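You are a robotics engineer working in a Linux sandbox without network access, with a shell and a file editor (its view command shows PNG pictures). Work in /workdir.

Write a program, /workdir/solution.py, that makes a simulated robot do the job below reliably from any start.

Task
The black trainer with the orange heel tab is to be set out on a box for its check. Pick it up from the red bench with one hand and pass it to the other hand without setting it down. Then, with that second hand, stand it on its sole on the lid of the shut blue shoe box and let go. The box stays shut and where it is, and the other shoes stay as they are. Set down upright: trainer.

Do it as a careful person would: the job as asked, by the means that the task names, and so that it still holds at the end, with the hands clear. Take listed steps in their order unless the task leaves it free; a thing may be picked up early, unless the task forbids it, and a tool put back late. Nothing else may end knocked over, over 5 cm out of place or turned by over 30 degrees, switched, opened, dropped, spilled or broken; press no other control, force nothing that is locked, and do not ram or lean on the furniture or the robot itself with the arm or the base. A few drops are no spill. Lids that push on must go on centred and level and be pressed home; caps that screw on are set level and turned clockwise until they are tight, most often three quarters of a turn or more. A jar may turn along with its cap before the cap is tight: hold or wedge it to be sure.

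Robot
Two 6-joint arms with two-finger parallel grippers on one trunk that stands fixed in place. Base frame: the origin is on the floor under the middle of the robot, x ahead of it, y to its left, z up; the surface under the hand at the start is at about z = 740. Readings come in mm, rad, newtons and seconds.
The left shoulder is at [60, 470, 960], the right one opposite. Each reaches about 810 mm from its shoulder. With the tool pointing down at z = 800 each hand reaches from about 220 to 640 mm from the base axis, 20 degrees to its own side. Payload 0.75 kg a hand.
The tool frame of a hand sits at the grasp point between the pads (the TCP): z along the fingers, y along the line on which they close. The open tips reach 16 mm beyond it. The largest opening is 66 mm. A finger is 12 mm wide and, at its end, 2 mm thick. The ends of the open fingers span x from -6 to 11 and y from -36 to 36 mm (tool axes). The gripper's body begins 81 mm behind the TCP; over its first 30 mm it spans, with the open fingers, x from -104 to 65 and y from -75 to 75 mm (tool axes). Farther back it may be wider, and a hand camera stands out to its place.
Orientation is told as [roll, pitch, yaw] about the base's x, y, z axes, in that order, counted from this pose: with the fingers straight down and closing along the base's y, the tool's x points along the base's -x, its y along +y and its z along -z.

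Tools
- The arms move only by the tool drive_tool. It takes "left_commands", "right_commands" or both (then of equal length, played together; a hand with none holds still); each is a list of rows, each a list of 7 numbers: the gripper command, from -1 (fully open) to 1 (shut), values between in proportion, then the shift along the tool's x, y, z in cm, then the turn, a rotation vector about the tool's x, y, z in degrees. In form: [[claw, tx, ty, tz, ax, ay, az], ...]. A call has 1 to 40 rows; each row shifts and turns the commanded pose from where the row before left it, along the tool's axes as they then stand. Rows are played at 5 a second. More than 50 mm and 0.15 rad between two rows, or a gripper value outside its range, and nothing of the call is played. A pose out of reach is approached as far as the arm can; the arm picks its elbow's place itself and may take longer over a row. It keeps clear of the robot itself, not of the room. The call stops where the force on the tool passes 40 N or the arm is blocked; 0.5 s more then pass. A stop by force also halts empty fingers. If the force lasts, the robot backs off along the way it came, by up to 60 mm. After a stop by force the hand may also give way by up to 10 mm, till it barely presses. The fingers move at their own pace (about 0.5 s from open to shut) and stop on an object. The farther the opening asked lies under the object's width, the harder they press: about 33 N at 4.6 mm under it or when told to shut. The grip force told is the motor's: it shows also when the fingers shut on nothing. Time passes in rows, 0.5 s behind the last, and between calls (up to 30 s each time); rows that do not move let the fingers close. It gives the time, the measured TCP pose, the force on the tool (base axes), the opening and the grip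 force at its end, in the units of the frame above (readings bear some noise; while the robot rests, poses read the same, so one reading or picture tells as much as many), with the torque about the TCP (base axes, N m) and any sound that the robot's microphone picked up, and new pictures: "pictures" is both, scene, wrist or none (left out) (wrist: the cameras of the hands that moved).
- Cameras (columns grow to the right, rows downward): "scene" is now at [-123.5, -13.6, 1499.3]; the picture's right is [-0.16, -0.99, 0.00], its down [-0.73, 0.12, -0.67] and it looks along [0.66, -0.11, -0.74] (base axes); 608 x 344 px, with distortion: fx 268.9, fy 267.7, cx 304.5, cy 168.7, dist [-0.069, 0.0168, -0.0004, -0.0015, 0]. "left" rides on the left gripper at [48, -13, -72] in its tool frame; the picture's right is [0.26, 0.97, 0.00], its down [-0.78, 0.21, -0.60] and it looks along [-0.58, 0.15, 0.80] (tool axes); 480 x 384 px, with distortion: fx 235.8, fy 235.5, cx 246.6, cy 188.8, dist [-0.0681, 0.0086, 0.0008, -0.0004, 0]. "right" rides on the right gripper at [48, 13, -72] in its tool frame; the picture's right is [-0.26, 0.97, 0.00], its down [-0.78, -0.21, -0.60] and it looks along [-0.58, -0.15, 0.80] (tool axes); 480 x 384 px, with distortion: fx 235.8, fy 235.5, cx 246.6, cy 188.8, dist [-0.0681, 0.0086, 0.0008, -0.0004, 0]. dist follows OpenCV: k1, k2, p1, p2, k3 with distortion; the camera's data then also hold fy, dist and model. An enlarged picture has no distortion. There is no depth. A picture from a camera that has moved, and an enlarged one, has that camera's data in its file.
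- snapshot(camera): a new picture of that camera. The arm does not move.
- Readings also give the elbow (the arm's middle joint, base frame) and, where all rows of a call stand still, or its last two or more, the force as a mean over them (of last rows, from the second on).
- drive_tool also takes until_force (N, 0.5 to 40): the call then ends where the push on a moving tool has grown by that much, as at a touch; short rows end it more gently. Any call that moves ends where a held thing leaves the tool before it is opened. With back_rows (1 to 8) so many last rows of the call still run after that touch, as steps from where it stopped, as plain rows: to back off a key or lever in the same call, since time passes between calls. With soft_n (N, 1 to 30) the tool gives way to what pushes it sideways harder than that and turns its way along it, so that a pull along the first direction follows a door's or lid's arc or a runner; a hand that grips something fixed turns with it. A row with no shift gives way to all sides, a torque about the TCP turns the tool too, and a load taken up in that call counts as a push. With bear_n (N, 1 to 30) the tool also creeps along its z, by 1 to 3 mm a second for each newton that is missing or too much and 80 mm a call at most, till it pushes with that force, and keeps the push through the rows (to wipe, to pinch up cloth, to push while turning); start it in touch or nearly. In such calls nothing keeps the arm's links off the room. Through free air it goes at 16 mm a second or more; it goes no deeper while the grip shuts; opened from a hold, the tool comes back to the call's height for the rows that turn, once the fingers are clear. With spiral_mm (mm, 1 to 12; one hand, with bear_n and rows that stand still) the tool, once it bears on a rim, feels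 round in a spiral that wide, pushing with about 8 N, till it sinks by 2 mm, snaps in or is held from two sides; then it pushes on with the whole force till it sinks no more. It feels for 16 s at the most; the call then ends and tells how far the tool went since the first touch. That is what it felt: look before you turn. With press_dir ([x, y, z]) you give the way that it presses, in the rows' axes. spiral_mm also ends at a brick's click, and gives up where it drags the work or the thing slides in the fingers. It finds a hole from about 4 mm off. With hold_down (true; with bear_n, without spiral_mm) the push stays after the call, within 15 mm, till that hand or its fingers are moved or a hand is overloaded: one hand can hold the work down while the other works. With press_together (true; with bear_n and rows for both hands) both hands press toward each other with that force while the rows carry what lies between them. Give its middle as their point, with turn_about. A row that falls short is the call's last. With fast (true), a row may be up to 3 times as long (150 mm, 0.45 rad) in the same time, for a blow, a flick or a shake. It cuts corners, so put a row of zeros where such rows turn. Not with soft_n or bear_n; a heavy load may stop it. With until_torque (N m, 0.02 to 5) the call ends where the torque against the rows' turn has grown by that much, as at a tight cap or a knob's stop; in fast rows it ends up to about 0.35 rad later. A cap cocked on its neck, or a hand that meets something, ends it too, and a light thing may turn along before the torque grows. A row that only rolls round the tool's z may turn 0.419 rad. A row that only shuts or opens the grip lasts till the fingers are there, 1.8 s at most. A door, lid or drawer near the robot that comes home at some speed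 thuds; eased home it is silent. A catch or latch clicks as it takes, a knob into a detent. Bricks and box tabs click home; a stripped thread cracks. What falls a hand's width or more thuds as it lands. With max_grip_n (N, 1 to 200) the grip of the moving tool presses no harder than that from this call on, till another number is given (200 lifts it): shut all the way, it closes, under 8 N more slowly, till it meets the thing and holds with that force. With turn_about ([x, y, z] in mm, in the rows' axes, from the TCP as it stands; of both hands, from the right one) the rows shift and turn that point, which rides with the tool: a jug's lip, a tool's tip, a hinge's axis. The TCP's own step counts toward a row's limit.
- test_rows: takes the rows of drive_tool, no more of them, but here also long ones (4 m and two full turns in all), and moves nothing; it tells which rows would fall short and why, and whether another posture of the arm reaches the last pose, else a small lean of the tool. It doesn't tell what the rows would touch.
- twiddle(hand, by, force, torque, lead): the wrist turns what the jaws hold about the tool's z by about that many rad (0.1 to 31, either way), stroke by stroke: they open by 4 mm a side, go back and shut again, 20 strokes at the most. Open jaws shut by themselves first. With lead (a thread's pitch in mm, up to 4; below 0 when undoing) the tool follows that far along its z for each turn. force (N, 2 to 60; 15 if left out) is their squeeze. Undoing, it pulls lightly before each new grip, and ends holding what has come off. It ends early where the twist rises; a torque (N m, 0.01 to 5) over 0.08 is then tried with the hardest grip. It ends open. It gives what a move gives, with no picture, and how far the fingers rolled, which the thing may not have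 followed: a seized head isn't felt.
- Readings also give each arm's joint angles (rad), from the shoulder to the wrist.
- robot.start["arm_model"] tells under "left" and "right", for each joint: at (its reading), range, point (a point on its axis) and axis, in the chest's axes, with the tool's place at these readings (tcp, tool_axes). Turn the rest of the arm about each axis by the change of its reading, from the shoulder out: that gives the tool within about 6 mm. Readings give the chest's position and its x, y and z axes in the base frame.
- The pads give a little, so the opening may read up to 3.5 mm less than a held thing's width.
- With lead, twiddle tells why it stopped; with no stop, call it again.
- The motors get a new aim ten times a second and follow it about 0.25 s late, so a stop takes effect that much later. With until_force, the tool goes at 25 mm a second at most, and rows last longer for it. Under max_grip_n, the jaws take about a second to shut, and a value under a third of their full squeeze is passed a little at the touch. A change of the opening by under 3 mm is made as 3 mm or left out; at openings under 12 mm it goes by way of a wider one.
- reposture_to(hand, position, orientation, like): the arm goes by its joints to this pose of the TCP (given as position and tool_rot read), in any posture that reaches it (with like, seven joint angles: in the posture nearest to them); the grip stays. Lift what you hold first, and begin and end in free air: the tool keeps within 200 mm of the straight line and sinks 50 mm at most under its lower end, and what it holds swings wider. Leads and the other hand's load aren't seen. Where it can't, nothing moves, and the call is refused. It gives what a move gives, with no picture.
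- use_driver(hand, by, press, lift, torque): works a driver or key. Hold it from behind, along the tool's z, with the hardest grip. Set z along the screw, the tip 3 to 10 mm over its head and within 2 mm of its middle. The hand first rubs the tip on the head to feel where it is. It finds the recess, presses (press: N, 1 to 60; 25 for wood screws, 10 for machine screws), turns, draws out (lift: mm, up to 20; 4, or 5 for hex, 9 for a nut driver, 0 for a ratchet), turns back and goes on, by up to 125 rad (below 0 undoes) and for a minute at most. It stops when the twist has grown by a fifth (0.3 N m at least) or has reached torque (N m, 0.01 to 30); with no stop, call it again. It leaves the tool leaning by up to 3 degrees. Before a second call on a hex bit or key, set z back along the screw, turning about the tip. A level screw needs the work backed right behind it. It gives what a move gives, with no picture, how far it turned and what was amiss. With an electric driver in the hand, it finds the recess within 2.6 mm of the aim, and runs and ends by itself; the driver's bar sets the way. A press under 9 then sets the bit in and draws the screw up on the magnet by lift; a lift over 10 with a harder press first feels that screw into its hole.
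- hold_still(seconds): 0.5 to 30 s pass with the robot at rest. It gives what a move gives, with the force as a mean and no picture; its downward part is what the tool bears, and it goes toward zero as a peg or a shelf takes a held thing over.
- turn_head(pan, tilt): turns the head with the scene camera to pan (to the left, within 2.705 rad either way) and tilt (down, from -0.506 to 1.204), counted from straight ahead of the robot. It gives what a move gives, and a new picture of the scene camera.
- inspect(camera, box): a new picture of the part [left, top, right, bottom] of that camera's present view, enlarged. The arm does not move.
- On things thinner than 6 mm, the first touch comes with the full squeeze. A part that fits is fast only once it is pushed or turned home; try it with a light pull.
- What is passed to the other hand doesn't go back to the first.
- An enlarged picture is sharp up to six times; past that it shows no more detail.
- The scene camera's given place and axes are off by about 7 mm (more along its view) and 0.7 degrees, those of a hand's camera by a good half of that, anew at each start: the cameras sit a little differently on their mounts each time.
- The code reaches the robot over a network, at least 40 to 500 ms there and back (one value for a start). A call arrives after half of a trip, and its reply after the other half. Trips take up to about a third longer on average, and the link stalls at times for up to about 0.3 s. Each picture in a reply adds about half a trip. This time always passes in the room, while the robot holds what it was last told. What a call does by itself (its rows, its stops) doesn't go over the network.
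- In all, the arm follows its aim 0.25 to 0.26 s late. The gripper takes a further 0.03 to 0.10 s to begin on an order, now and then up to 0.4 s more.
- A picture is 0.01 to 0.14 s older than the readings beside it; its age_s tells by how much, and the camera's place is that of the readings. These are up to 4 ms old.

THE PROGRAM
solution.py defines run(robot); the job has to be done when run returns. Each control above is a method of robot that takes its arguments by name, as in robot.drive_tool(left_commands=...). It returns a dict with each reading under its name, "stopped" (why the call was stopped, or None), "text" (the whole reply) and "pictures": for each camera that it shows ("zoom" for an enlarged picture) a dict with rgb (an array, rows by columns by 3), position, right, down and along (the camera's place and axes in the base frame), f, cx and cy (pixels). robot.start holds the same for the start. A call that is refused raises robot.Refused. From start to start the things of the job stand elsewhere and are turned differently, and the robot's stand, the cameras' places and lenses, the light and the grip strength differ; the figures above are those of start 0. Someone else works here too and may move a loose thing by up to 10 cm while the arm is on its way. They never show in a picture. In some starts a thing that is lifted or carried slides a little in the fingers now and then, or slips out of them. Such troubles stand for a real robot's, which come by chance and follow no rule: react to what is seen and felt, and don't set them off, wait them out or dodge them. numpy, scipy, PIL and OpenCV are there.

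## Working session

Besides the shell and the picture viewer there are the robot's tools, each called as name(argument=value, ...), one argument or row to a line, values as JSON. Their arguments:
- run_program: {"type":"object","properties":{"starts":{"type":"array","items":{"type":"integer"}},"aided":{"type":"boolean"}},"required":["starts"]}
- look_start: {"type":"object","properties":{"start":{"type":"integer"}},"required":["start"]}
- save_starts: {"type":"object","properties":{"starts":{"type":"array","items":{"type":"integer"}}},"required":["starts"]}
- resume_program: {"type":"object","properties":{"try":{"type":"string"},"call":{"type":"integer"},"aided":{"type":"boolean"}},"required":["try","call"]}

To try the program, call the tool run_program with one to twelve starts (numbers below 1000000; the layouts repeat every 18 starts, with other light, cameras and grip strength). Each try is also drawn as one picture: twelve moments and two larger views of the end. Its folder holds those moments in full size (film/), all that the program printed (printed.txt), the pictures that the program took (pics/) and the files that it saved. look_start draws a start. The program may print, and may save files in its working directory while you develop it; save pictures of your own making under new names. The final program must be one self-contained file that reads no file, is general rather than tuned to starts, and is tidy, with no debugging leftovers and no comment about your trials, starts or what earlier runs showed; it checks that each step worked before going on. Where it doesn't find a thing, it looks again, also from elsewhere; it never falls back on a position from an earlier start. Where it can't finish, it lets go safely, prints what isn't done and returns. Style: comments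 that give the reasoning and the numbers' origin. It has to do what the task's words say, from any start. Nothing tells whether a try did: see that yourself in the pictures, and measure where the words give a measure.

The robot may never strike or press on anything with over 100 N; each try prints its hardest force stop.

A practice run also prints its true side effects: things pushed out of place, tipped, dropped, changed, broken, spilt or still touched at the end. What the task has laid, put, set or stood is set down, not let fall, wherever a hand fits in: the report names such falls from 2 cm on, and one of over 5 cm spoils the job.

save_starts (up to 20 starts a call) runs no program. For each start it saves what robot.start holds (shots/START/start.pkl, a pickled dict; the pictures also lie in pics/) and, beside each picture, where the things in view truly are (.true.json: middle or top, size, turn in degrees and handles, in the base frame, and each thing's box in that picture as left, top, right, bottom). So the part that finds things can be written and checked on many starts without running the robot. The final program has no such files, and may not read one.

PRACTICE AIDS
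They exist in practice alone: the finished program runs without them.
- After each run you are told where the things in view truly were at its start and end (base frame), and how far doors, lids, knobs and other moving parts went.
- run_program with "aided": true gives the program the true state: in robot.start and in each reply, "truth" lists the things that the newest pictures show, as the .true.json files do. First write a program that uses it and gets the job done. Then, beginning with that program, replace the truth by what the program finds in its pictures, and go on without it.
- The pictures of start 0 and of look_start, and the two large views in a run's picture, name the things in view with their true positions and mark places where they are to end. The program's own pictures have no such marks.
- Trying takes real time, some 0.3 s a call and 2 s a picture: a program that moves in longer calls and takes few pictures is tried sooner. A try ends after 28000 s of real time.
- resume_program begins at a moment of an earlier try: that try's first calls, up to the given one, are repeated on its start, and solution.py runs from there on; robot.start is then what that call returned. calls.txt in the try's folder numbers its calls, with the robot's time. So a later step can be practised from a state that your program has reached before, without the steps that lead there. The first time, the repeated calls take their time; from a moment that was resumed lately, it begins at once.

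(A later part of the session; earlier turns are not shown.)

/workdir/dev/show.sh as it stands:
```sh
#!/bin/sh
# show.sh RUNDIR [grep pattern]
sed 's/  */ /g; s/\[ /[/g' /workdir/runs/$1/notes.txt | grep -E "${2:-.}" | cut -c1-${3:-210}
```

```bash
cd /workdir; dev/show.sh 035_start80 . 330 | grep -vE 'seen|box' | sed -n 5,60p | sed -E 's/short (\[[^]]*\]) \[[^]]*\] \[[^]]*\]/short \1/' | cut -c1-250
```

```text
[10] m003 shoe 84 -0.03 [390.3 373.3 743.3] ypr [24.5 -0.3 -0. ] moved [11.6 -0.6 3.3 -0. -0.3 -5.5] ([396.0, 370.0, 792.0], -155.0, 0, [740.0, 844.0])
[10] m004 shoe 210 0.92 [382. 367.4 743.1] ypr [-155.5 -0.4 -0.8] moved [-1.4 1.6 3.1 -0.8 -0.4 -5.5] ([396.0, 370.0, 792.0], -155.0, 0, [740.0, 844.0])
[16] follow l 18 [-0.9 2.7 -0.7 -0.3 -0.2 0. ] short [0.2 0.3 -0.3 0.1 -0.4 0.1] q [-17.5 7. 101.3 11.6 61.8 -136.5] fw [0. 1. 0. 1. 0. 0.] F [-13.3, 3.7, -2.0]
[16] m006 shoe 146 0.91 [401.2 391.9 736.9] ypr [-158.4 -1.2 -0.4] moved [-27.9 -8.3 -7.8 0.3 -0.8 -2.9] 
[20] follow l 12 [4.1 0.1 -1.3 -0.1 0.3 0. ] short [0.4 -0.1 0.5 0.4 -0.3 -0. ] q [-9. 15.2 104.2 9.7 49.4 -126.2] fw [1. 1. 0.5 0. 0. 1. ] F [-0.6, -1.5, 1.3]
[20] m007 shoe 0 -0.98 [401.2 391.9 736.9] ypr [-158.4 -1.2 -0.4] moved [0. -0. 0. 0. 0. 0.] 
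[20] PRINT Looking again: the trainer is not where the left hand expects it.
[24] follow l 8 [0.2 3.5 9.8 -1. -0.8 -0.2] short [0.2 -1.1 -0.4 -0.2 0.2 0.7] q [-11.1 6.1 98.6 8.2 64. -125.4] fw [0. 0. 0. 0. 1. 1.] F [-0.8, 0.5, -7.4]
[29] follow l 18 [-1.1 0.5 -2.2 0.2 -0.8 -0.1] short [-0.4 0.2 0.3 0.5 0.3 -0.2] q [16.3 -20.4 105.1 0. 95.3 16.3] fw [1. 0. 1. 0. 1. 1.] F [4.3, -0.3, 2.8]
[30] m008 shoe 72 -0.03 [395.1 299. 744.4] ypr [23.6 -0.4 -0. ] moved [10.4 7.9 4.4 -0. -0.4 3.6] ([401.0, 295.0, 792.0], -155.0, 0, [740.0, 844.0])
[30] m009 shoe 213 0.95 [386.4 292.2 743.9] ypr [-156. -0.2 -0.7] moved [0.1 -4.5 3.9 -0.7 -0.3 4. ] ([401.0, 295.0, 792.0], -155.0, 0, [740.0, 844.0])
[36] follow l 18 [0.5 -0.4 -0.3 0. 0.4 0.1] short [-0.1 0.1 -0.1 0.2 0.3 -0.3] q [-27.5 12.6 93.3 13.1 65.9 -145.9] fw [0. 1. 0. 1. 0. 0.] F [-12.1, 7.1, -6.1]
[36] m011 shoe 145 0.92 [409.5 314.9 736. ] ypr [-158.8 -0.6 -0.1] moved [-30.2 -5.6 -8.6 0.6 -0.3 -2.8] 
[40] follow l 12 [3.9 -2.1 -4.5 0.5 0.4 0.3] short [0.3 0.2 0.6 -0. -0.2 -0.1] q [-19.4 19. 98.3 11.9 52.3 -137. ] fw [1. 1. 1. 0. 0. 1.] F [5.1, -3.3, 3.5]
[40] m012 shoe 93 0.95 [402.3 311.3 733.7] ypr [-158.9 -1.1 -0.5] moved [7.5 1.3 -3.7 -0.4 -0.5 -0.1] 
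[40] miss (0, 0, -95) [1.9 -9.2 -6.1 1. 0.8 0.1]
[42] follow l 6 [1.1 1.1 -2.1 0.1 0.1 0.4] short [0.3 0.3 -0.2 -0.1 -0. -0.1] q [-19.2 23. 99.9 12.7 47.4 -138. ] fw [1. 1. 1. 1. 0. 0.] F [-3.4, -0.2, 0.8]
[42] m013 shoe 85 0.92 [400.8 308.2 732.3] ypr [-159.4 -1.2 -0.8] moved [2.5 3.7 -1.6 -0.3 -0.1 -0.5] 
[42] miss (-2, 0, -60) [-2.9 -1.5 -3. 0.2 0.3 -0.2]
[45] follow l 4 [3.3 -0.2 -2.8 0.2 0.6 0.2] short [0.2 0.3 0.1 0.4 0.2 -0.3] q [-19.2 27. 99.6 13.6 44. -138.7] fw [0.9 1. 0. 1. 0. 0. ] F [-5.2, -0.5, 1.4]
[45] m014 shoe 89 0.61 [400.1 305.3 736.6] ypr [-158.6 -1.6 -0.9] moved [1.3 0.8 3.4 -0.1 -0.4 0.8] 
[45] m015 shoe 53 0.62 [393.9 302.9 735.4] ypr [-158.7 -1.5 -1.1] moved [6.7 0.4 -1.1 -0.2 0.1 -0.1] 
[45] miss (-2, 0, -32) [2.3 -0.3 0.9 0.6 0.9 0.9]
[50] follow l 4 [4. 0.9 -6.5 0.2 0.7 -0. ] short [0.4 0.9 -0.2 0.5 -0.2 -0.1] q [-18.9 31.4 98.2 14.1 41.6 -140. ] fw [1. 1. 0. 1. 0. 0.] F [-15.0, 0.8, 6.8]
[50] m016 shoe 91 0.77 [401.1 303.5 727. ] ypr [-157.1 -1.2 -1.5] moved [-0.3 -0.8 -8.8 -0.6 0.4 1.5] 
[50] miss (0, 0, 0) [4.3 -1.2 -15.1 -0.2 1.6 1.3]
[52] follow l 2 [7.8 -2.9 -13.6 0.6 1.3 0.5] short [0.6 1.5 0.5 0.9 -0.6 -1. ] q [-19.3 32.6 98.1 15.9 41. -143.2] fw [0.7 1. 0. 1. 0. 0. ] F [1.3, -6.3, 21.2]
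[52] m017 shoe 84 0.78 [402.5 303.9 718.2] ypr [-156.7 -0.6 -2.1] moved [-1.2 0. -7.5 -0.6 0.6 0.4] 
[52] miss (0, 0, 0) [7.4 -4.1 -21.1 -0. 1.9 0.7]
[54] REPLY ["left joints allow a turn about the tool's z of: [5.585, -0.524]", 'stops so far: 1, the hardest at 45 N', 'stopped in row 4 (left hand): the force on the tool passed its limit at 45 N (the readings are from after the stop); the commanded
[54] PRINT Looking again: stopped in row 4 (left hand): the force on the tool passed its limit at 45 N (the readings are from after the stop); the commanded pose is now the measured one.
[57] follow l 8 [-5.6 -1.7 4.2 0.4 -0.8 -0.7] short [-0.4 -0.2 -0.6 -1.1 0.5 1.1] q [-22.4 19.6 97.7 13.9 53.2 -141.8] fw [0. 0. 0. 0. 1. 1.] F [0.2, -0.2, 2.3]
[62] follow l 18 [4.2 2.3 2.4 0.3 -0.5 -0.5] short [-1.1 0.9 -1.2 0.4 0.7 -0.6] q [16.3 -20.4 105.1 0. 95.3 16.3] fw [1. 0. 1. 0. 1. 1.] F [-4.1, -2.4, -1.2]
[63] m018 shoe 71 0.04 [401. 300.1 742.9] ypr [26.2 -0.3 -0.1] moved [6.4 1.1 2.9 -0.1 -0.3 -3.8] ([405.0, 294.0, 792.0], -153.0, 0, [740.0, 844.0])
[63] m019 shoe 203 0.93 [389.8 291.2 744.3] ypr [-153.4 0. -0.6] moved [7.8 1. 4.3 -0.6 0. -3.4] ([405.0, 294.0, 792.0], -153.0, 0, [740.0, 844.0])
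[67] follow l 10 [1.3 -1.2 9.9 -0.6 1.3 0.3] short [0.4 -1. -0.8 -1.6 0.9 1.2] q [-23.9 7.5 100.2 13.3 63.7 34.5] fw [0. 1. 0. 1. 0. 1.] F [-1.3, 1.9, -5.2]
[67] m021 shoe 138 0.99 [408.5 310.1 738.9] ypr [-156.3 4.2 -3. ] moved [-20.7 -0.1 3.7 -2.3 4.3 -2.8] 
[70] follow l 8 [1.6 -0.1 4.3 0.1 0.5 -0.2] short [-0.2 -0.5 -0.1 -0.4 0.1 0.4] q [-24.7 17.5 99.6 20.3 53.8 31.2] fw [0.2 1. 0. 1. 0. 0. ] F [-2.8, 1.5, -4.0]
[70] m022 shoe 73 1.00 [408.6 304.6 739. ] ypr [-156.1 4. -2.6] moved [1.8 4.1 -0.1 0.4 -0.3 0.3] 
[70] miss (0, 0, -95) [5.1 1.2 4.6 -0.2 0.8 0.2]
[73] follow l 4 [-1.7 -0.3 2.2 -0.2 0.2 0.1] short [0.2 -0.5 0.3 -0.5 0. 0.5] q [-23.8 22. 99.5 20.9 49.2 30. ] fw [1. 1. 0. 0.9 0. 0. ] F [-0.7, 0.4, -2.4]
[73] m023 shoe 67 1.00 [408.4 302.9 736.7] ypr [-156.3 4.3 -2.2] moved [1.3 1.7 -1.4 0.3 0.3 -0.2] 
[73] miss (-2, 0, -60) [-0.5 1.8 1.2 0.1 0.6 -0. ]
[75] follow l 4 [-1.3 2.5 -2. -0.4 -0.1 -0.1] short [0.1 0.1 0.4 -0.3 -0.2 0.3] q [-23.1 25.5 100.1 22.3 44.7 28.8] fw [1. 1. 1. 1. 0. 0.] F [-4.9, 2.0, -0.1]
[75] m024 shoe 75 1.00 [408.9 301. 734.9] ypr [-156.4 4.4 -1.9] moved [0.6 2. -1.4 0.3 0.1 -0.1] 
[75] miss (-2, 0, -32) [0.5 3.6 -3.1 -0.3 0.3 -0.2]
[78] follow l 5 [-1. 0.8 -0.6 -0.2 -0.1 0.1] short [0.1 0. 0.1 -0.1 0. -0. ] q [-21.9 29.9 99.8 23.8 40.2 27.7] fw [1. 1. 0.3 1. 0. 0. ] F [-9.4, 2.5, 2.6]
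[78] m025 shoe 94 0.97 [407.7 298.5 735.1] ypr [-156.4 4.3 -1.7] moved [1.9 1.5 0.1 0.3 -0.1 0. ] 
[78] miss (0, 0, 0) [0.5 2.5 0.1 -0.3 0.1 0.2]
[84] heel 19.6
[86] follow l 4 [0.3 -3. 10.2 0.7 1.1 0.5] short [0. -1.7 0.7 -0.4 -0.4 0. ] q [-21.9 25.5 98.2 22.1 45.6 30.9] fw [0.5 0. 0. 0. 1. 1. ] F [7.8, -2.9, -7.5]
[86] kept 0.0
[86] m026 shoe 98 0.95 [407.8 306.7 774.1] ypr [-159.1 2. 0.1] moved [-5.3 -2.3 4.1 3.2 -1.5 -2.6] 
[86] slide [-3.4 -6.4 3. -1.5 3.8 -1.6] 19.6
[86] goal [330. 150. 980.] ypr [-125. -30. 0.]
[90] follow l 16 [-0.3 2.9 0.1 -0.7 -0.5 -0.2] short [-0.1 0.2 -0.4 -0.6 0.7 0.2] q [-25.2 15.9 86.6 -11.9 84. 11. ] fw [0. 0. 1. 0. 0. 0.] F [12.5, -5.6, 3.3]
```

View /workdir/runs/035_start80/film.png

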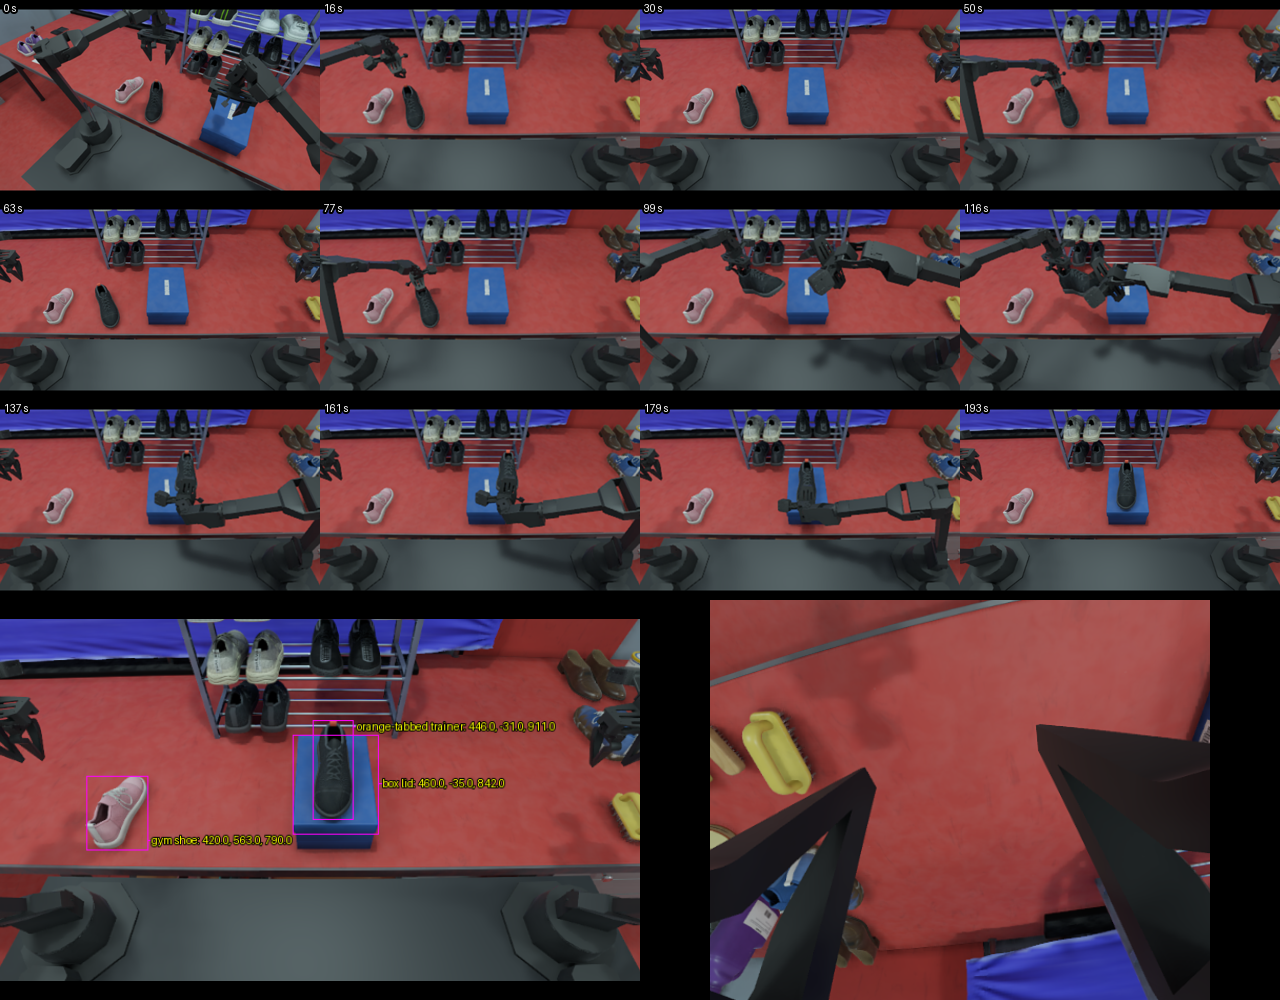

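```bash
cd /workdir/dev && ls && cat build.sh final.sh && cat a_geo.py b_shapes.py
```

```text
a_geo.py
arm.py
b_shapes.py
build.sh
c_vis.py
d_find.py
e1.py
e10.py
e2.py
e3.py
e4.py
e5.py
e6.py
e7.py
e8.py
e9.py
e_hand.py
e_hand_v1.py
ed.py
f_job.py
f_job_v1.py
f_job_v2.py
f_job_v3.py
final.sh
fitfinger.py
fitshape.py
lib0.py
mont.py
notes.txt
rel.py
rel2.py
rel3.py
rel4.py
shape0.py
show.sh
sum.sh
t_ik.py
trk0.py
vis0.py
x_log.py
y_dev.py
z_box.py
#!/bin/sh
cd /workdir/dev
cat a_geo.py b_shapes.py c_vis.py d_find.py e_hand.py f_job.py x_log.py y_dev.py > ../solution.py
python -c "exec(open('../solution.py').read())"
#!/bin/sh
cd /workdir/dev
cat a_geo.py b_shapes.py c_vis.py d_find.py e_hand.py f_job.py | grep -vE '^\s*note\(' | python -c "
import sys,re
s=sys.stdin.read()
s=re.sub(r'\n{4,}','\n\n\n',s)
s=re.sub(r'([^\n])\n\n(def |class |# -{20})',r'\1\n\n\n\2',s)
open('../solution.py','w').write(s.rstrip()+'\n')"
python -c "exec(open('../solution.py').read())"
awk 'length>100{print FILENAME": "FNR" too long"}' ../solution.py
python -m pyflakes ../solution.py 2>/dev/null; python -m pycodestyle --max-line-length=100 ../solution.py 2>/dev/null; wc -l ../solution.py
"""Passes the black trainer from hand to hand and stands it on the lid of the blue box.

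One hand pinches the heel wall and holds the trainer out. The other takes it by the toe, sets its
heel on the lid and rolls off the toe. Trainer and box are found by laying their outlines onto the
pictures. The arms' readings are some degrees off, so each grip is steered by that hand's camera
and the setting down by the head's. After any step that fails, the job goes on from what the
fingers feel and the cameras show.
"""

import contextlib
import itertools

import cv2
import numpy as np
from scipy.spatial.transform import Rotation

# ---------------------------------------------------------------- geometry
# Poses are 4 x 4 matrices; lengths are in mm and angles in degrees.

DOWN = np.diag([-1.0, 1.0, -1.0, 1.0])   # the tool with its fingers straight down


def shift(x=0.0, y=0.0, z=0.0):
    pose = np.eye(4)
    pose[:3, 3] = x, y, z
    return pose


def turn(x=0.0, y=0.0, z=0.0):
    """The turn with this rotation vector."""
    pose = np.eye(4)
    pose[:3, :3] = Rotation.from_rotvec([x, y, z], degrees=True).as_matrix()
    return pose


def raised(pose, height):
    return shift(z=height) @ pose


def inv(pose):
    return np.linalg.inv(pose)


def apply(pose, points):
    return np.asarray(points, float) @ pose[:3, :3].T + pose[:3, 3]


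def step_to(a, b):
    """Shift and turn from pose a to pose b, in the axes of a: six numbers."""
    d = inv(a) @ b
    return np.r_[d[:3, 3], Rotation.from_matrix(d[:3, :3]).as_rotvec(degrees=True)]


def stepped(pose, step):
    return pose @ shift(*step[:3]) @ turn(*step[3:])


def apart(a, b):
    """Distance and angle between two poses."""
    step = step_to(a, b)
    return np.linalg.norm(step[:3]), np.linalg.norm(step[3:])


def through(poses, mm, degrees):
    """The straight ways from pose to pose in steps of at most this size, without the first."""
    path = []
    for a, b in zip(poses, poses[1:]):
        distance, angle = apart(a, b)
        n = int(max(distance / mm, angle / degrees)) + 1
        path += [stepped(a, step_to(a, b) * k / n) for k in range(1, n + 1)]
    return path


def heading(pose):
    return np.degrees(np.arctan2(pose[1, 0], pose[0, 0]))


def standing(pose, level):
    """The pose stood upright at this height."""
    return shift(*pose[:2, 3], level) @ turn(z=heading(pose))


def block(xs, ys, zs):
    return np.array(list(itertools.product(xs, ys, zs)), float)



# ---------------------------------------------------------------- shapes
# A shape is a list of convex pieces, each given by its corners. The sizes of trainer, box and
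# fingers are measured from their outlines in pictures.

BENCH = 740.0   # the given height of the work surface

# The trainer's frame: origin on the ground under its middle, x toward the toe, z up. Each
# cross-section gives x, underside, top, the y of its middle and half its width at five levels.
LEVELS = (0, 0.17, 0.55, 0.85, 1)
SECTIONS = [
    (-139, 10, 16, 1, 8, 10, 8, 7, 6),
    (-136, 6, 28, 1, 19, 22, 17, 11, 6),
    (-131, 1, 51, 1, 28, 30, 23, 15, 7),
    (-124, 1, 74, 1, 35, 37, 28, 19, 9),
    (-117, 0, 86, 1, 38, 40, 32, 23, 14),
    (-100, 0, 90, 2, 40, 42, 36, 29, 22),
    (-76, 0, 77, 3, 40, 42, 36, 31, 25),
    (-50, 0, 80, 3, 39, 41, 36, 31, 23),
    (-47, 0, 100, 4, 39, 40, 32, 20, 7),
    (-10, 0, 95, 3, 42, 43, 33, 20, 8),
    (15, 0, 82, 2, 45, 46, 36, 22, 9),
    (45, 0, 62, 1, 48, 49, 40, 25, 11),
    (70, 1, 56, -1, 47, 48, 39, 25, 11),
    (95, 3, 51, -3, 42, 43, 35, 23, 11),
    (112, 7, 47, -5, 34, 35, 29, 18, 8),
    (125, 11, 39, -5, 24, 26, 21, 13, 5),
    (134, 16, 29, -5, 13, 15, 12, 8, 4),
    (139, 19, 20, -5, 1, 3, 3, 3, 3),
]
RINGS = [np.array([(x, middle + side * half, low + (high - low) * level)
                   for half, level in zip(halves, LEVELS) for side in (-1, 1)], float)
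         for x, low, high, middle, *halves in SECTIONS]
TRAINER = [np.vstack(pair) for pair in zip(RINGS, RINGS[1:])]
FOOTPRINT = [np.vstack(RINGS) * (1.1, 1.2, 0)]     # with 10 to 14 mm to spare
HEEL_TAB = [block((-134, -108), (-11, 14), (70, 108))]

LID = 120.0     # the top of the lid over the bench
BOX = [np.vstack([block((-159.5, 159.5), (-99.5, 99.5), (84, LID - 4)),     # rounded edges
                  block((-155.5, 155.5), (-95.5, 95.5), (LID,))]),
       block((-153.5, 153.5), (-93.5, 93.5), (0, 84))]

TIPS = shift(3.5, 0, 16)    # the middle between the fingertips in the tool's frame


def fingers(opening):
    """The two wedges that are the front 60 mm of the fingers."""
    wedge = np.vstack([block((-1.4, 8.4), (-0.3, 1.6), (16,)),
                       block((-22.5, 21), (5.3, 27.2), (-45,))]) + (0, opening / 2, 0)
    return [wedge, wedge * (1, -1, 1)]


def roots(opening):
    """The rear parts of the fingers."""
    root = block((-27, 27), (3, 30), (-35, -75)) + (0, opening / 2, 0)
    return [root, root * (1, -1, 1)]


def gripper(opening):
    return fingers(opening) + roots(opening) + [
        block((-25, 25), (-75, 75), (-75, -100)),       # the rail
        block((25, 65), (-25, 25), (-72, -110)),        # the camera
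        block((-25, -120), (-25, 25), (-88, -135)),     # the housing opposite it
        block((-30, 30), (-30, 30), (-100, -230))]      # the wrist


def grown(shape, margin):
    cube = block(*[(-margin, margin)] * 3)
    return [(piece[:, None] + cube).reshape(-1, 3) for piece in shape]
```

```bash
cd /workdir/dev && cat c_vis.py d_find.py
```

```text
# ---------------------------------------------------------------- seeing

# A match's score is about the share of its outline that lies on edges. A true pose scores 0.7 to
# 0.95 against the bench and half of that against the dark robot; a wrong one stays near 0.1.
FAINT = 0.15    # enough to keep a pose that was seen before
SEEN = 0.35     # enough to believe a new one
CERTAIN = 0.75  # no need to search on
CLEARLY = 0.2   # the lead that makes one match better than another


class View:
    """A picture without distortion, its camera, and what its colours can be."""

    def __init__(self, picture, camera=None):
        self.focal = np.array([picture["f"], picture.get("fy", picture["f"])])
        self.middle = np.array([picture["cx"], picture["cy"]])
        self.camera = camera_of(picture) if camera is None else camera
        self.rgb = picture["rgb"]
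        if picture.get("dist") is not None:
            matrix = np.vstack([np.c_[np.diag(self.focal), self.middle], [0, 0, 1]])
            self.rgb = cv2.undistort(self.rgb, matrix, np.asarray(picture["dist"], float))
        r, g, b = cv2.split(cv2.GaussianBlur(self.rgb.astype(np.float32), (0, 0), 0.8))
        self.value = np.maximum(np.maximum(r, g), b)
        self.shown = np.ones(r.shape, np.uint8)
        # Ratios hold up in shadow: about 0.45 on bench and box, under 0.15 on black cloth.
        # The 15 keeps the grain of dark pixels from counting as colour.
        redness = (r - g) / (r + g + 15)
        blueness = (b - r) / (b + r + 15)
        self.red = redness > 0.25
        self.blue = blueness > 0.22
        self.blueness = blueness
        # The tab has more green over its blue than the bench has: 0.075 more by this measure.
        warmth = cv2.GaussianBlur((g - b) / (r + 15), (0, 0), 1.2)
        bench = np.median(warmth[self.red]) if self.red.any() else 0.0
        self.orange = self.red & (warmth > bench + 0.045)
        self.dark = (redness < 0.2) & (blueness < 0.22) & (self.value < 100)

    def project(self, points):
        local = (points - self.camera[:3, 3]) @ self.camera[:3, :3]
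        return local[..., :2] / np.maximum(local[..., 2:], 3.0) * self.focal + self.middle

    def mask(self, shape, pose):
        """The pixels that a shape covers."""
        mask = np.zeros(self.value.shape, np.uint8)
        for piece in shape:
            points = apply(pose, piece)
            if ((points - self.camera[:3, 3]) @ self.camera[:3, 2]).max() > 3:
                corners = np.round(self.project(points) * 16).astype(np.int32)
                cv2.fillConvexPoly(mask, cv2.convexHull(corners), 1, shift=4)
        return mask

    def hide(self, shape, pose):
        """Leaves out of all fits what lies behind this shape."""
        self.shown[self.mask(shape, pose) > 0] = 0

    def outline(self, shape, pose):
        """Points every 4 px on a shape's outline: in the shape's frame, as pixels, and normals."""
        ends = []
        for piece in shape:
            pixels = self.project(apply(pose, piece)).astype(np.float32)
            hull = cv2.convexHull(pixels, returnPoints=False)[:, 0]
            ends.append(np.stack([piece[hull], piece[np.roll(hull, -1)]]))
        a, b = np.concatenate(ends, axis=1)
        along = self.project(apply(pose, b)) - self.project(apply(pose, a))
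        length = np.linalg.norm(along, axis=1)
        count = np.minimum(np.round(length / 4), 60).astype(int)
        side = np.repeat(np.arange(len(a)), count)
        part = (np.arange(len(side)) - (np.cumsum(count) - count)[side] + 0.5) / count[side]
        points = a[side] + (b - a)[side] * part[:, None]
        normals = along[side, ::-1] * [1, -1] / length[side, None]
        pixels = self.project(apply(pose, points))
        free = 1 - self.mask(shape, pose)
        outer = sample(free, pixels[:, None] + normals[:, None] * [[2], [5]]).min(axis=1) > 0.7
        return points[outer], pixels[outer], normals[outer]


def camera_of(picture):
    pose = shift(*picture["position"])
    axes = np.array([picture["right"], picture["down"], picture["along"]]).T
    pose[:3, :3] = Rotation.from_matrix(axes).as_matrix()
    return pose


def sample(image, pixels):
    """The image at a two-dimensional array of pixels; zero outside it."""
    if pixels.size == 0:
        return np.zeros(pixels.shape[:-1], np.float32)
    return cv2.remap(np.asarray(image, np.float32), pixels.astype(np.float32), None,
                     cv2.INTER_LINEAR)


class Matcher:
    """Lays the outline of a known shape onto the edge of its colour in one view."""

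    def __init__(self, view, shape, colour, contrast, trim=(), may_cover=False):
        """colour marks what may be the shape, contrast rises from the shape outward, and trim
        is the parts of the shape that have another colour."""
        self.view, self.shape, self.contrast, self.trim = view, shape, contrast, trim
        self.colour = colour.astype(np.float32)
        self.background = (~(colour | may_cover)).astype(np.float32)

    def edges(self, pose, reach):
        """For each outline point in sight, the way along its normal to an edge, or nan."""
        points, pixels, normals = self.view.outline(self.shape, pose)
        ways = np.arange(-reach - 4, reach + 5.0)
        lines = pixels[:, None] + ways[:, None] * normals[:, None]
        shown = sample(self.view.shown > self.view.mask(self.trim, pose), lines) > 0.9
        keep = shown[:, reach + 1] & shown[:, reach + 7]
        points, normals, lines, shown = points[keep], normals[keep], lines[keep], shown[keep]
        colour = sample(self.colour, lines) > 0.5
        inside, outside = shown & colour, shown & ~colour
        rise = np.gradient(sample(self.contrast, lines), axis=1)
        i = np.arange(4, len(ways) - 4)
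        edge = inside[:, i - 4] & inside[:, i - 3] & outside[:, i + 3] & outside[:, i + 4]
        merit = edge * rise[:, i] * (1 - 0.6 * (ways[i] / reach) ** 2)
        near = i[merit.argmax(axis=1)][:, None] + np.arange(-2, 3)
        weight = np.maximum(np.take_along_axis(rise, near, axis=1), 1e-4) ** 2
        way = (weight * ways[near]).sum(axis=1) / weight.sum(axis=1)
        way[merit.max(axis=1) <= 0] = np.nan
        astray = shown & (sample(self.background, lines) > 0.5)
        return points, normals, way, astray[:, reach]

    def fit(self, guess, spread, reach=30, start=None, pivot=(0, 0, 0)):
        """The pose that fits best, and its Match.

        spread tells how far off the guess may be, along and about the shape's axes at the
        pivot: what the outline leaves open stays as guessed.
        """
        pose = guess if start is None else start
        at = shift(*pivot)
        firmness = 1 / np.asarray(spread, float) ** 2
        for reach in np.geomspace(reach, 5, 8).round().astype(int):
            points, normals, way, _ = self.edges(pose, reach)
            found = np.isfinite(way)
            points, normals, way = points[found], normals[found], way[found]
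            here = self.view.project(apply(pose, points))
            moved = self.view.project(apply(pose, points + 0.1 * np.eye(3)[:, None]))
            per_mm = ((moved - here) * normals).sum(axis=2).T / 0.1
            slope = np.c_[per_mm, np.radians(np.cross(points - pivot, per_mm))]
            to_guess = step_to(pose @ at, guess @ at)
            step = np.zeros(6)
            for scale in (reach / 2, reach / 4, reach / 4):   # stray edges lose their weight
                weight = 1 / (1 + ((way - slope @ step) / scale) ** 2) ** 2 / (reach / 2) ** 2
                step = np.linalg.solve(slope.T @ (slope * weight[:, None]) + np.diag(firmness),
                                       slope.T @ (weight * way) + firmness * to_guess)
            pose = stepped(pose @ at, step) @ inv(at)
        return Match(self, pose)

    def search(self, guess, spread, pivot=(0, 0, 0), tries=25):
        """The best of several fits that begin at poses scattered round the guess."""
        scatter = np.random.default_rng(0)
        at = shift(*pivot)
        best = self.fit(guess, spread, pivot=pivot)
        for _ in range(tries):
            if best.score > CERTAIN:
                break
            start = stepped(guess @ at, scatter.normal(0, spread)) @ inv(at)
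            best = max(best, self.fit(guess, spread, start=start, pivot=pivot), key=Match.worth)
        return best

    def doubt(self, match, spread, pivot):
        """The match, unless a search this wide round it finds one that is clearly better."""
        if match.score > CERTAIN:
            return match
        rival = self.search(match.pose, spread, pivot)
        return rival if rival.score > match.score + CLEARLY else match


class Match:
    """How well a pose agrees with the picture."""

    def __init__(self, matcher, pose):
        self.pose = pose
        points, _, way, astray = matcher.edges(pose, 8)
        # The shapes are true to about 2 mm, and edges are found to about a pixel.
        distance = np.linalg.norm(apply(pose, points) - matcher.view.camera[:3, 3], axis=1)
        on_edge = np.abs(way) < np.maximum(1.5, 2 * matcher.view.focal[0] / distance)
        self.count = int(on_edge.sum())
        # An outline that lies over the background speaks against the pose; one that runs
        # through other dark things says nothing.
        self.score = (self.count - 2 * (astray & ~on_edge).sum()) / max(len(way), 30)

    def worth(self):
        return self.score


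def trainer_in(view, held_by=()):
    return Matcher(view, TRAINER, view.dark, view.value, trim=[*HEEL_TAB, *held_by])


def box_in(view):
    return Matcher(view, BOX, view.blue, -view.blueness, may_cover=view.dark)


def shows_tab(view, pose):
    """Whether there is orange at the heel: a third of the tab's top, which is 19 by 12 mm."""
    mm_per_pixel = np.linalg.norm(pose[:3, 3] - view.camera[:3, 3]) / view.focal[0]
    return (view.orange * view.mask(HEEL_TAB, pose)).sum() * mm_per_pixel ** 2 > 75


def patches(view, colour, length, width, level, count):
    """Where the colour fills a patch of this size at this height, with plain surface round it.

    Gives the best few as poses on the floor; each may be wrong by half a turn.
    """
    cell = 8
    grid = np.stack(np.meshgrid(np.arange(100, 900, cell), np.arange(-800, 800, cell), level,
                                indexing="ij"), axis=-1)[:, :, 0]     # all that the arms reach
    pixels = view.project(grid)
    inside = sample(colour * view.shown, pixels)
    around = sample((view.red | view.blue) * ~colour * view.shown, pixels)
    x, y = np.mgrid[-28:29, -28:29] * cell
    headings = np.arange(0, 180, 10)
    merits = []
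    for angle in np.radians(headings):
        along = np.abs(x * np.cos(angle) + y * np.sin(angle))
        across = np.abs(y * np.cos(angle) - x * np.sin(angle))
        patch, wider = ((along / (length / 2 + rim)) ** 3 + (across / (width / 2 + rim)) ** 3 < 1
                        for rim in (0, 30))
        ring = wider & ~patch
        merits.append(cv2.filter2D(inside, -1, patch / patch.sum())
                      * cv2.filter2D(around, -1, ring / ring.sum()))
    merit, best_heading = np.max(merits, axis=0), headings[np.argmax(merits, axis=0)]
    for _ in range(count):
        peak = np.unravel_index(merit.argmax(), merit.shape)
        if merit[peak] < 0.15:
            return
        yield shift(*grid[peak][:2]) @ turn(z=best_heading[peak])
        merit[np.linalg.norm(grid - grid[peak], axis=2) < width] = 0
```

```bash
cd /workdir/dev && cat e_hand.py
```

```text
# ---------------------------------------------------------------- moving

class Trouble(Exception):
    """A step did not work."""


class Hand:
    """One arm with its gripper and camera."""

    WIDEST = 66.0
    BENT = 50       # at a straighter elbow, the joints' friction reads as nearly the 40 N limit
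    FIRM = 200      # the value of max_grip_n that lifts the limit

    def __init__(self, robot, readings, side):
        """readings is shared by both hands and always holds the newest reply."""
        self.robot, self.readings, self.side = robot, readings, side
        self.aim = self.pose            # the commanded pose, from which rows are counted
        self.opening = self.WIDEST      # the commanded opening
        self.squeeze = self.FIRM
        self.leads = np.zeros((2, 6))   # for each joint, turning backward and forward
        self.told_mount = inv(self.pose) @ camera_of(robot.start["pictures"][side])
        self.mount = self.told_mount

        model = robot.start["arm_model"][side]
        _, shoulder, _, elbow, _, wrist, _ = np.array(model["point"])
        self.shoulder = shoulder + robot.start["chest position"]
        self.links = np.linalg.norm(np.diff([shoulder, elbow, wrist, model["tcp"]], axis=0), axis=1)
        self.ranges = np.degrees(np.delete(model["range"], 2, axis=0))   # the third never moves
        # The upper arm is cranked: the line to the elbow leans more than the shoulder reads.
        upper = elbow - shoulder
        self.crank = np.arctan2(np.cross([0, 0, 1], upper) @ model["axis"][1], upper[2])
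        self.crank -= model["at"][1]
        self.outward = np.sign(self.shoulder[1])
        self.rest = shift(300, 540 * self.outward, 1090) @ DOWN    # out of the head's view

    @property
    def pose(self):
        pose = shift(*self.readings[self.side + "_position"])
        angles = self.readings[self.side + "_tool_rot"]
        pose[:3, :3] = Rotation.from_euler("xyz", angles).as_matrix()
        return pose @ DOWN

    @property
    def width(self):
        return self.readings[self.side + "_width"]

    @property
    def empty(self):
        """Whether the fingers have shut on nothing."""
        return self.width < 3

    def joints(self, pose):
        """The joint angles for a pose, elbow up; the elbow is straight where it is too far."""
        upper, fore, tool = self.links
        wrist = pose[:3, 3] - tool * pose[:3, 2] - self.shoulder
        span = min(np.linalg.norm(wrist), upper + fore - 0.01)
        swing = np.arctan2(wrist[1], wrist[0])
        lean = np.arctan2(np.hypot(*wrist[:2]), wrist[2])
        up = np.arccos((upper ** 2 + span ** 2 - fore ** 2) / (2 * upper * span))
        down = np.arccos((fore ** 2 + span ** 2 - upper ** 2) / (2 * fore * span))
        rest = Rotation.from_euler("ZY", [swing, lean + down]).as_matrix().T @ pose[:3, :3]
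        return np.degrees([swing, lean - up - self.crank, up + down + self.crank,
                           np.arctan2(rest[1, 2], rest[0, 2]), np.arccos(rest[2, 2].clip(-1, 1)),
                           np.arctan2(rest[2, 1], -rest[2, 0])])

    def pose_at(self, joints):
        swing, lift, bend, roll, pitch, twist = joints
        upper, fore, tool = self.links
        crank = np.degrees(self.crank)
        return (shift(*self.shoulder) @ turn(z=swing) @ turn(y=lift + crank) @ shift(z=upper)
                @ turn(y=bend - crank) @ shift(z=fore)
                @ turn(z=roll) @ turn(y=pitch) @ turn(z=twist) @ shift(z=tool))

    def leeway(self, poses):
        """The least angle that any joint has to spare on the way through these poses.

        A straight elbow and a straight wrist count as limits, since the arm cannot follow
        a line through them.
        """
        joints = np.array([self.joints(pose) for pose in poses[:1] + through(poses, 25, 6)])
        joints = np.unwrap(joints, period=360, axis=0)
        return min((joints - self.ranges[:, 0]).min(), (self.ranges[:, 1] - joints).min(),
                   joints[:, 2].min() - 25, joints[:, 4].min() - 8)

    def ease(self, pose):
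        """The angle that the joints have to spare if the elbow is to stay well bent."""
        return min(self.leeway([pose]), self.joints(pose)[2] - self.BENT)

    def drive(self, path, opening=None):
        """Plays one row for each pose."""
        if opening is not None:
            self.opening = opening
        claw = 1 - 2 * self.opening / self.WIDEST
        for first in range(0, len(path), 40):
            part = path[first:first + 40]
            steps = [step_to(a, b) for a, b in zip([self.aim] + part, part)]
            rows = [np.r_[claw, step[:3] / 10, step[3:]].tolist() for step in steps]
            try:
                reply = self.robot.drive_tool(max_grip_n=self.squeeze,
                                              **{self.side + "_commands": rows})
            except self.robot.Refused as refusal:
                raise Trouble(refusal) from refusal
            self.readings.update(reply)
            if reply["stopped"]:
                self.aim = self.pose
                raise Trouble(reply["stopped"])
            if "out of reach" in reply["text"] or "commanded pose" in reply["text"]:
                self.aim_anew()
                raise Trouble(f"the {self.side} arm fell short")
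            self.aim = part[-1]

    def aim_anew(self):
        """Commands the present pose, since a row that falls short leaves the aim unknown."""
        self.aim = self.pose
        position, orientation, like = (self.readings[self.side + name]
                                       for name in ("_position", "_tool_rot", "_joint angles"))
        with contextlib.suppress(self.robot.Refused):
            self.readings.update(self.robot.reposture_to(
                hand=self.side, position=position, orientation=orientation, like=like))

    def follow(self, path):
        """Leads the tool through closely spaced poses.

        Friction makes each joint trail its aim, so the aim leads by as much as that joint
        trailed when it last turned the same way. The lead is taken back at the end, or the
        joint would creep on.
        """
        wanted = np.array([self.joints(pose) for pose in [self.pose] + path])
        forward = np.clip(np.diff(wanted, axis=0) / 0.15 + 0.5, 0, 1)
        aims = wanted[1:] + (1 - forward) * self.leads[0] + forward * self.leads[1]
        aims = [*aims, aims[-1], aims[-1], wanted[-1] + self.leads.mean(axis=0)]
        self.drive(through([self.aim, *map(self.pose_at, aims)], 49, 8.5))   # a row's limits
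        short = wanted[-1] - self.joints(self.pose)
        self.leads += 0.6 * np.array([1 - forward[-1], forward[-1]]) * short
        self.leads = self.leads.clip(-2.5, 2.5)
        note("     follow", self.side[0], len(path), step_to(path[-1], self.pose), "short", short, *self.leads, "q", wanted[-1], "fw", forward[-1], "F", self.readings[self.side + "_force"])

    def move(self, *poses, mm=15, degrees=5):
        """Moves in straight lines, by so much a row."""
        if self.leeway([self.pose, *poses]) < 0:
            raise Trouble(f"the way is out of the {self.side} arm's reach")
        self.follow(through([self.pose, *poses], mm, degrees))

    def swing(self, goal):
        """Goes through free air with all joints turning evenly, so that none meets a limit."""
        path = [self.pose]
        for pose in map(self.pose_at, np.linspace(self.joints(self.pose), self.joints(goal), 200)):
            distance, angle = apart(path[-1], pose)
            if distance > 32 or angle > 6:
                path.append(pose)
        self.follow(path[1:-1] + [goal])

    def leaning(self, pose):
        """The pose, leaned toward the shoulder about the fingers as little as it takes."""
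        pivot = pose @ shift(z=-8)
        axis = np.cross((0, 0, -1), apply(inv(pivot), self.shoulder))
        for lean in range(36):
            pose = pivot @ turn(*axis / np.linalg.norm(axis) * lean) @ shift(z=8)
            if self.joints(pose)[2] > self.BENT:
                break
        return pose

    def withdraw(self):
        """Lets go and draws back along the fingers, up over the shoes and off to the rest."""
        if self.opening == 0:
            self.grip(min(self.width + 22, self.WIDEST))
        if apart(self.pose, self.rest)[0] > 50:
            back = self.pose @ shift(z=-np.clip(1150 - self.pose[2, 3], 0, 90))
            self.follow(through([self.pose, self.leaning(back)], 12, 5))
            self.swing(self.rest)

    def grip(self, opening):
        self.drive([self.aim] * 3, opening)

    def shut(self):
        self.squeeze = self.FIRM
        self.grip(0)

    def picture(self):
        return self.robot.snapshot(camera=self.side)["pictures"][self.side]

    def look(self):
        """The view of the hand's camera past the fingers."""
        picture = self.picture()
        tool = camera_of(picture) @ inv(self.told_mount)
        view = View(picture, tool @ self.mount)
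        view.hide(grown(fingers(self.width) + roots(self.width), 1.5), tool)
        return view

    def calibrate(self):
        """Finds where the camera sits on the hand from the outline of the open fingers.

        Where dark things lie behind the fingers, the hand turns to another background.
        """
        best = SEEN
        for angle in (0, 40, -40):
            self.swing(self.rest @ turn(z=-angle * self.outward))
            view = View(self.picture(), self.told_mount)
            # The fingers mirror the red of the bench, but stay darker than any shadow on it.
            matcher = Matcher(view, fingers(self.width), view.dark | (view.value < 50), view.value,
                              trim=roots(self.width))
            match = matcher.search(np.eye(4), (4, 4, 4, 0.4, 0.4, 0.4), self.told_mount[:3, 3])
            if match.score > best:
                best, self.mount = match.score, inv(match.pose) @ self.told_mount
            if best > CERTAIN:
                break
```

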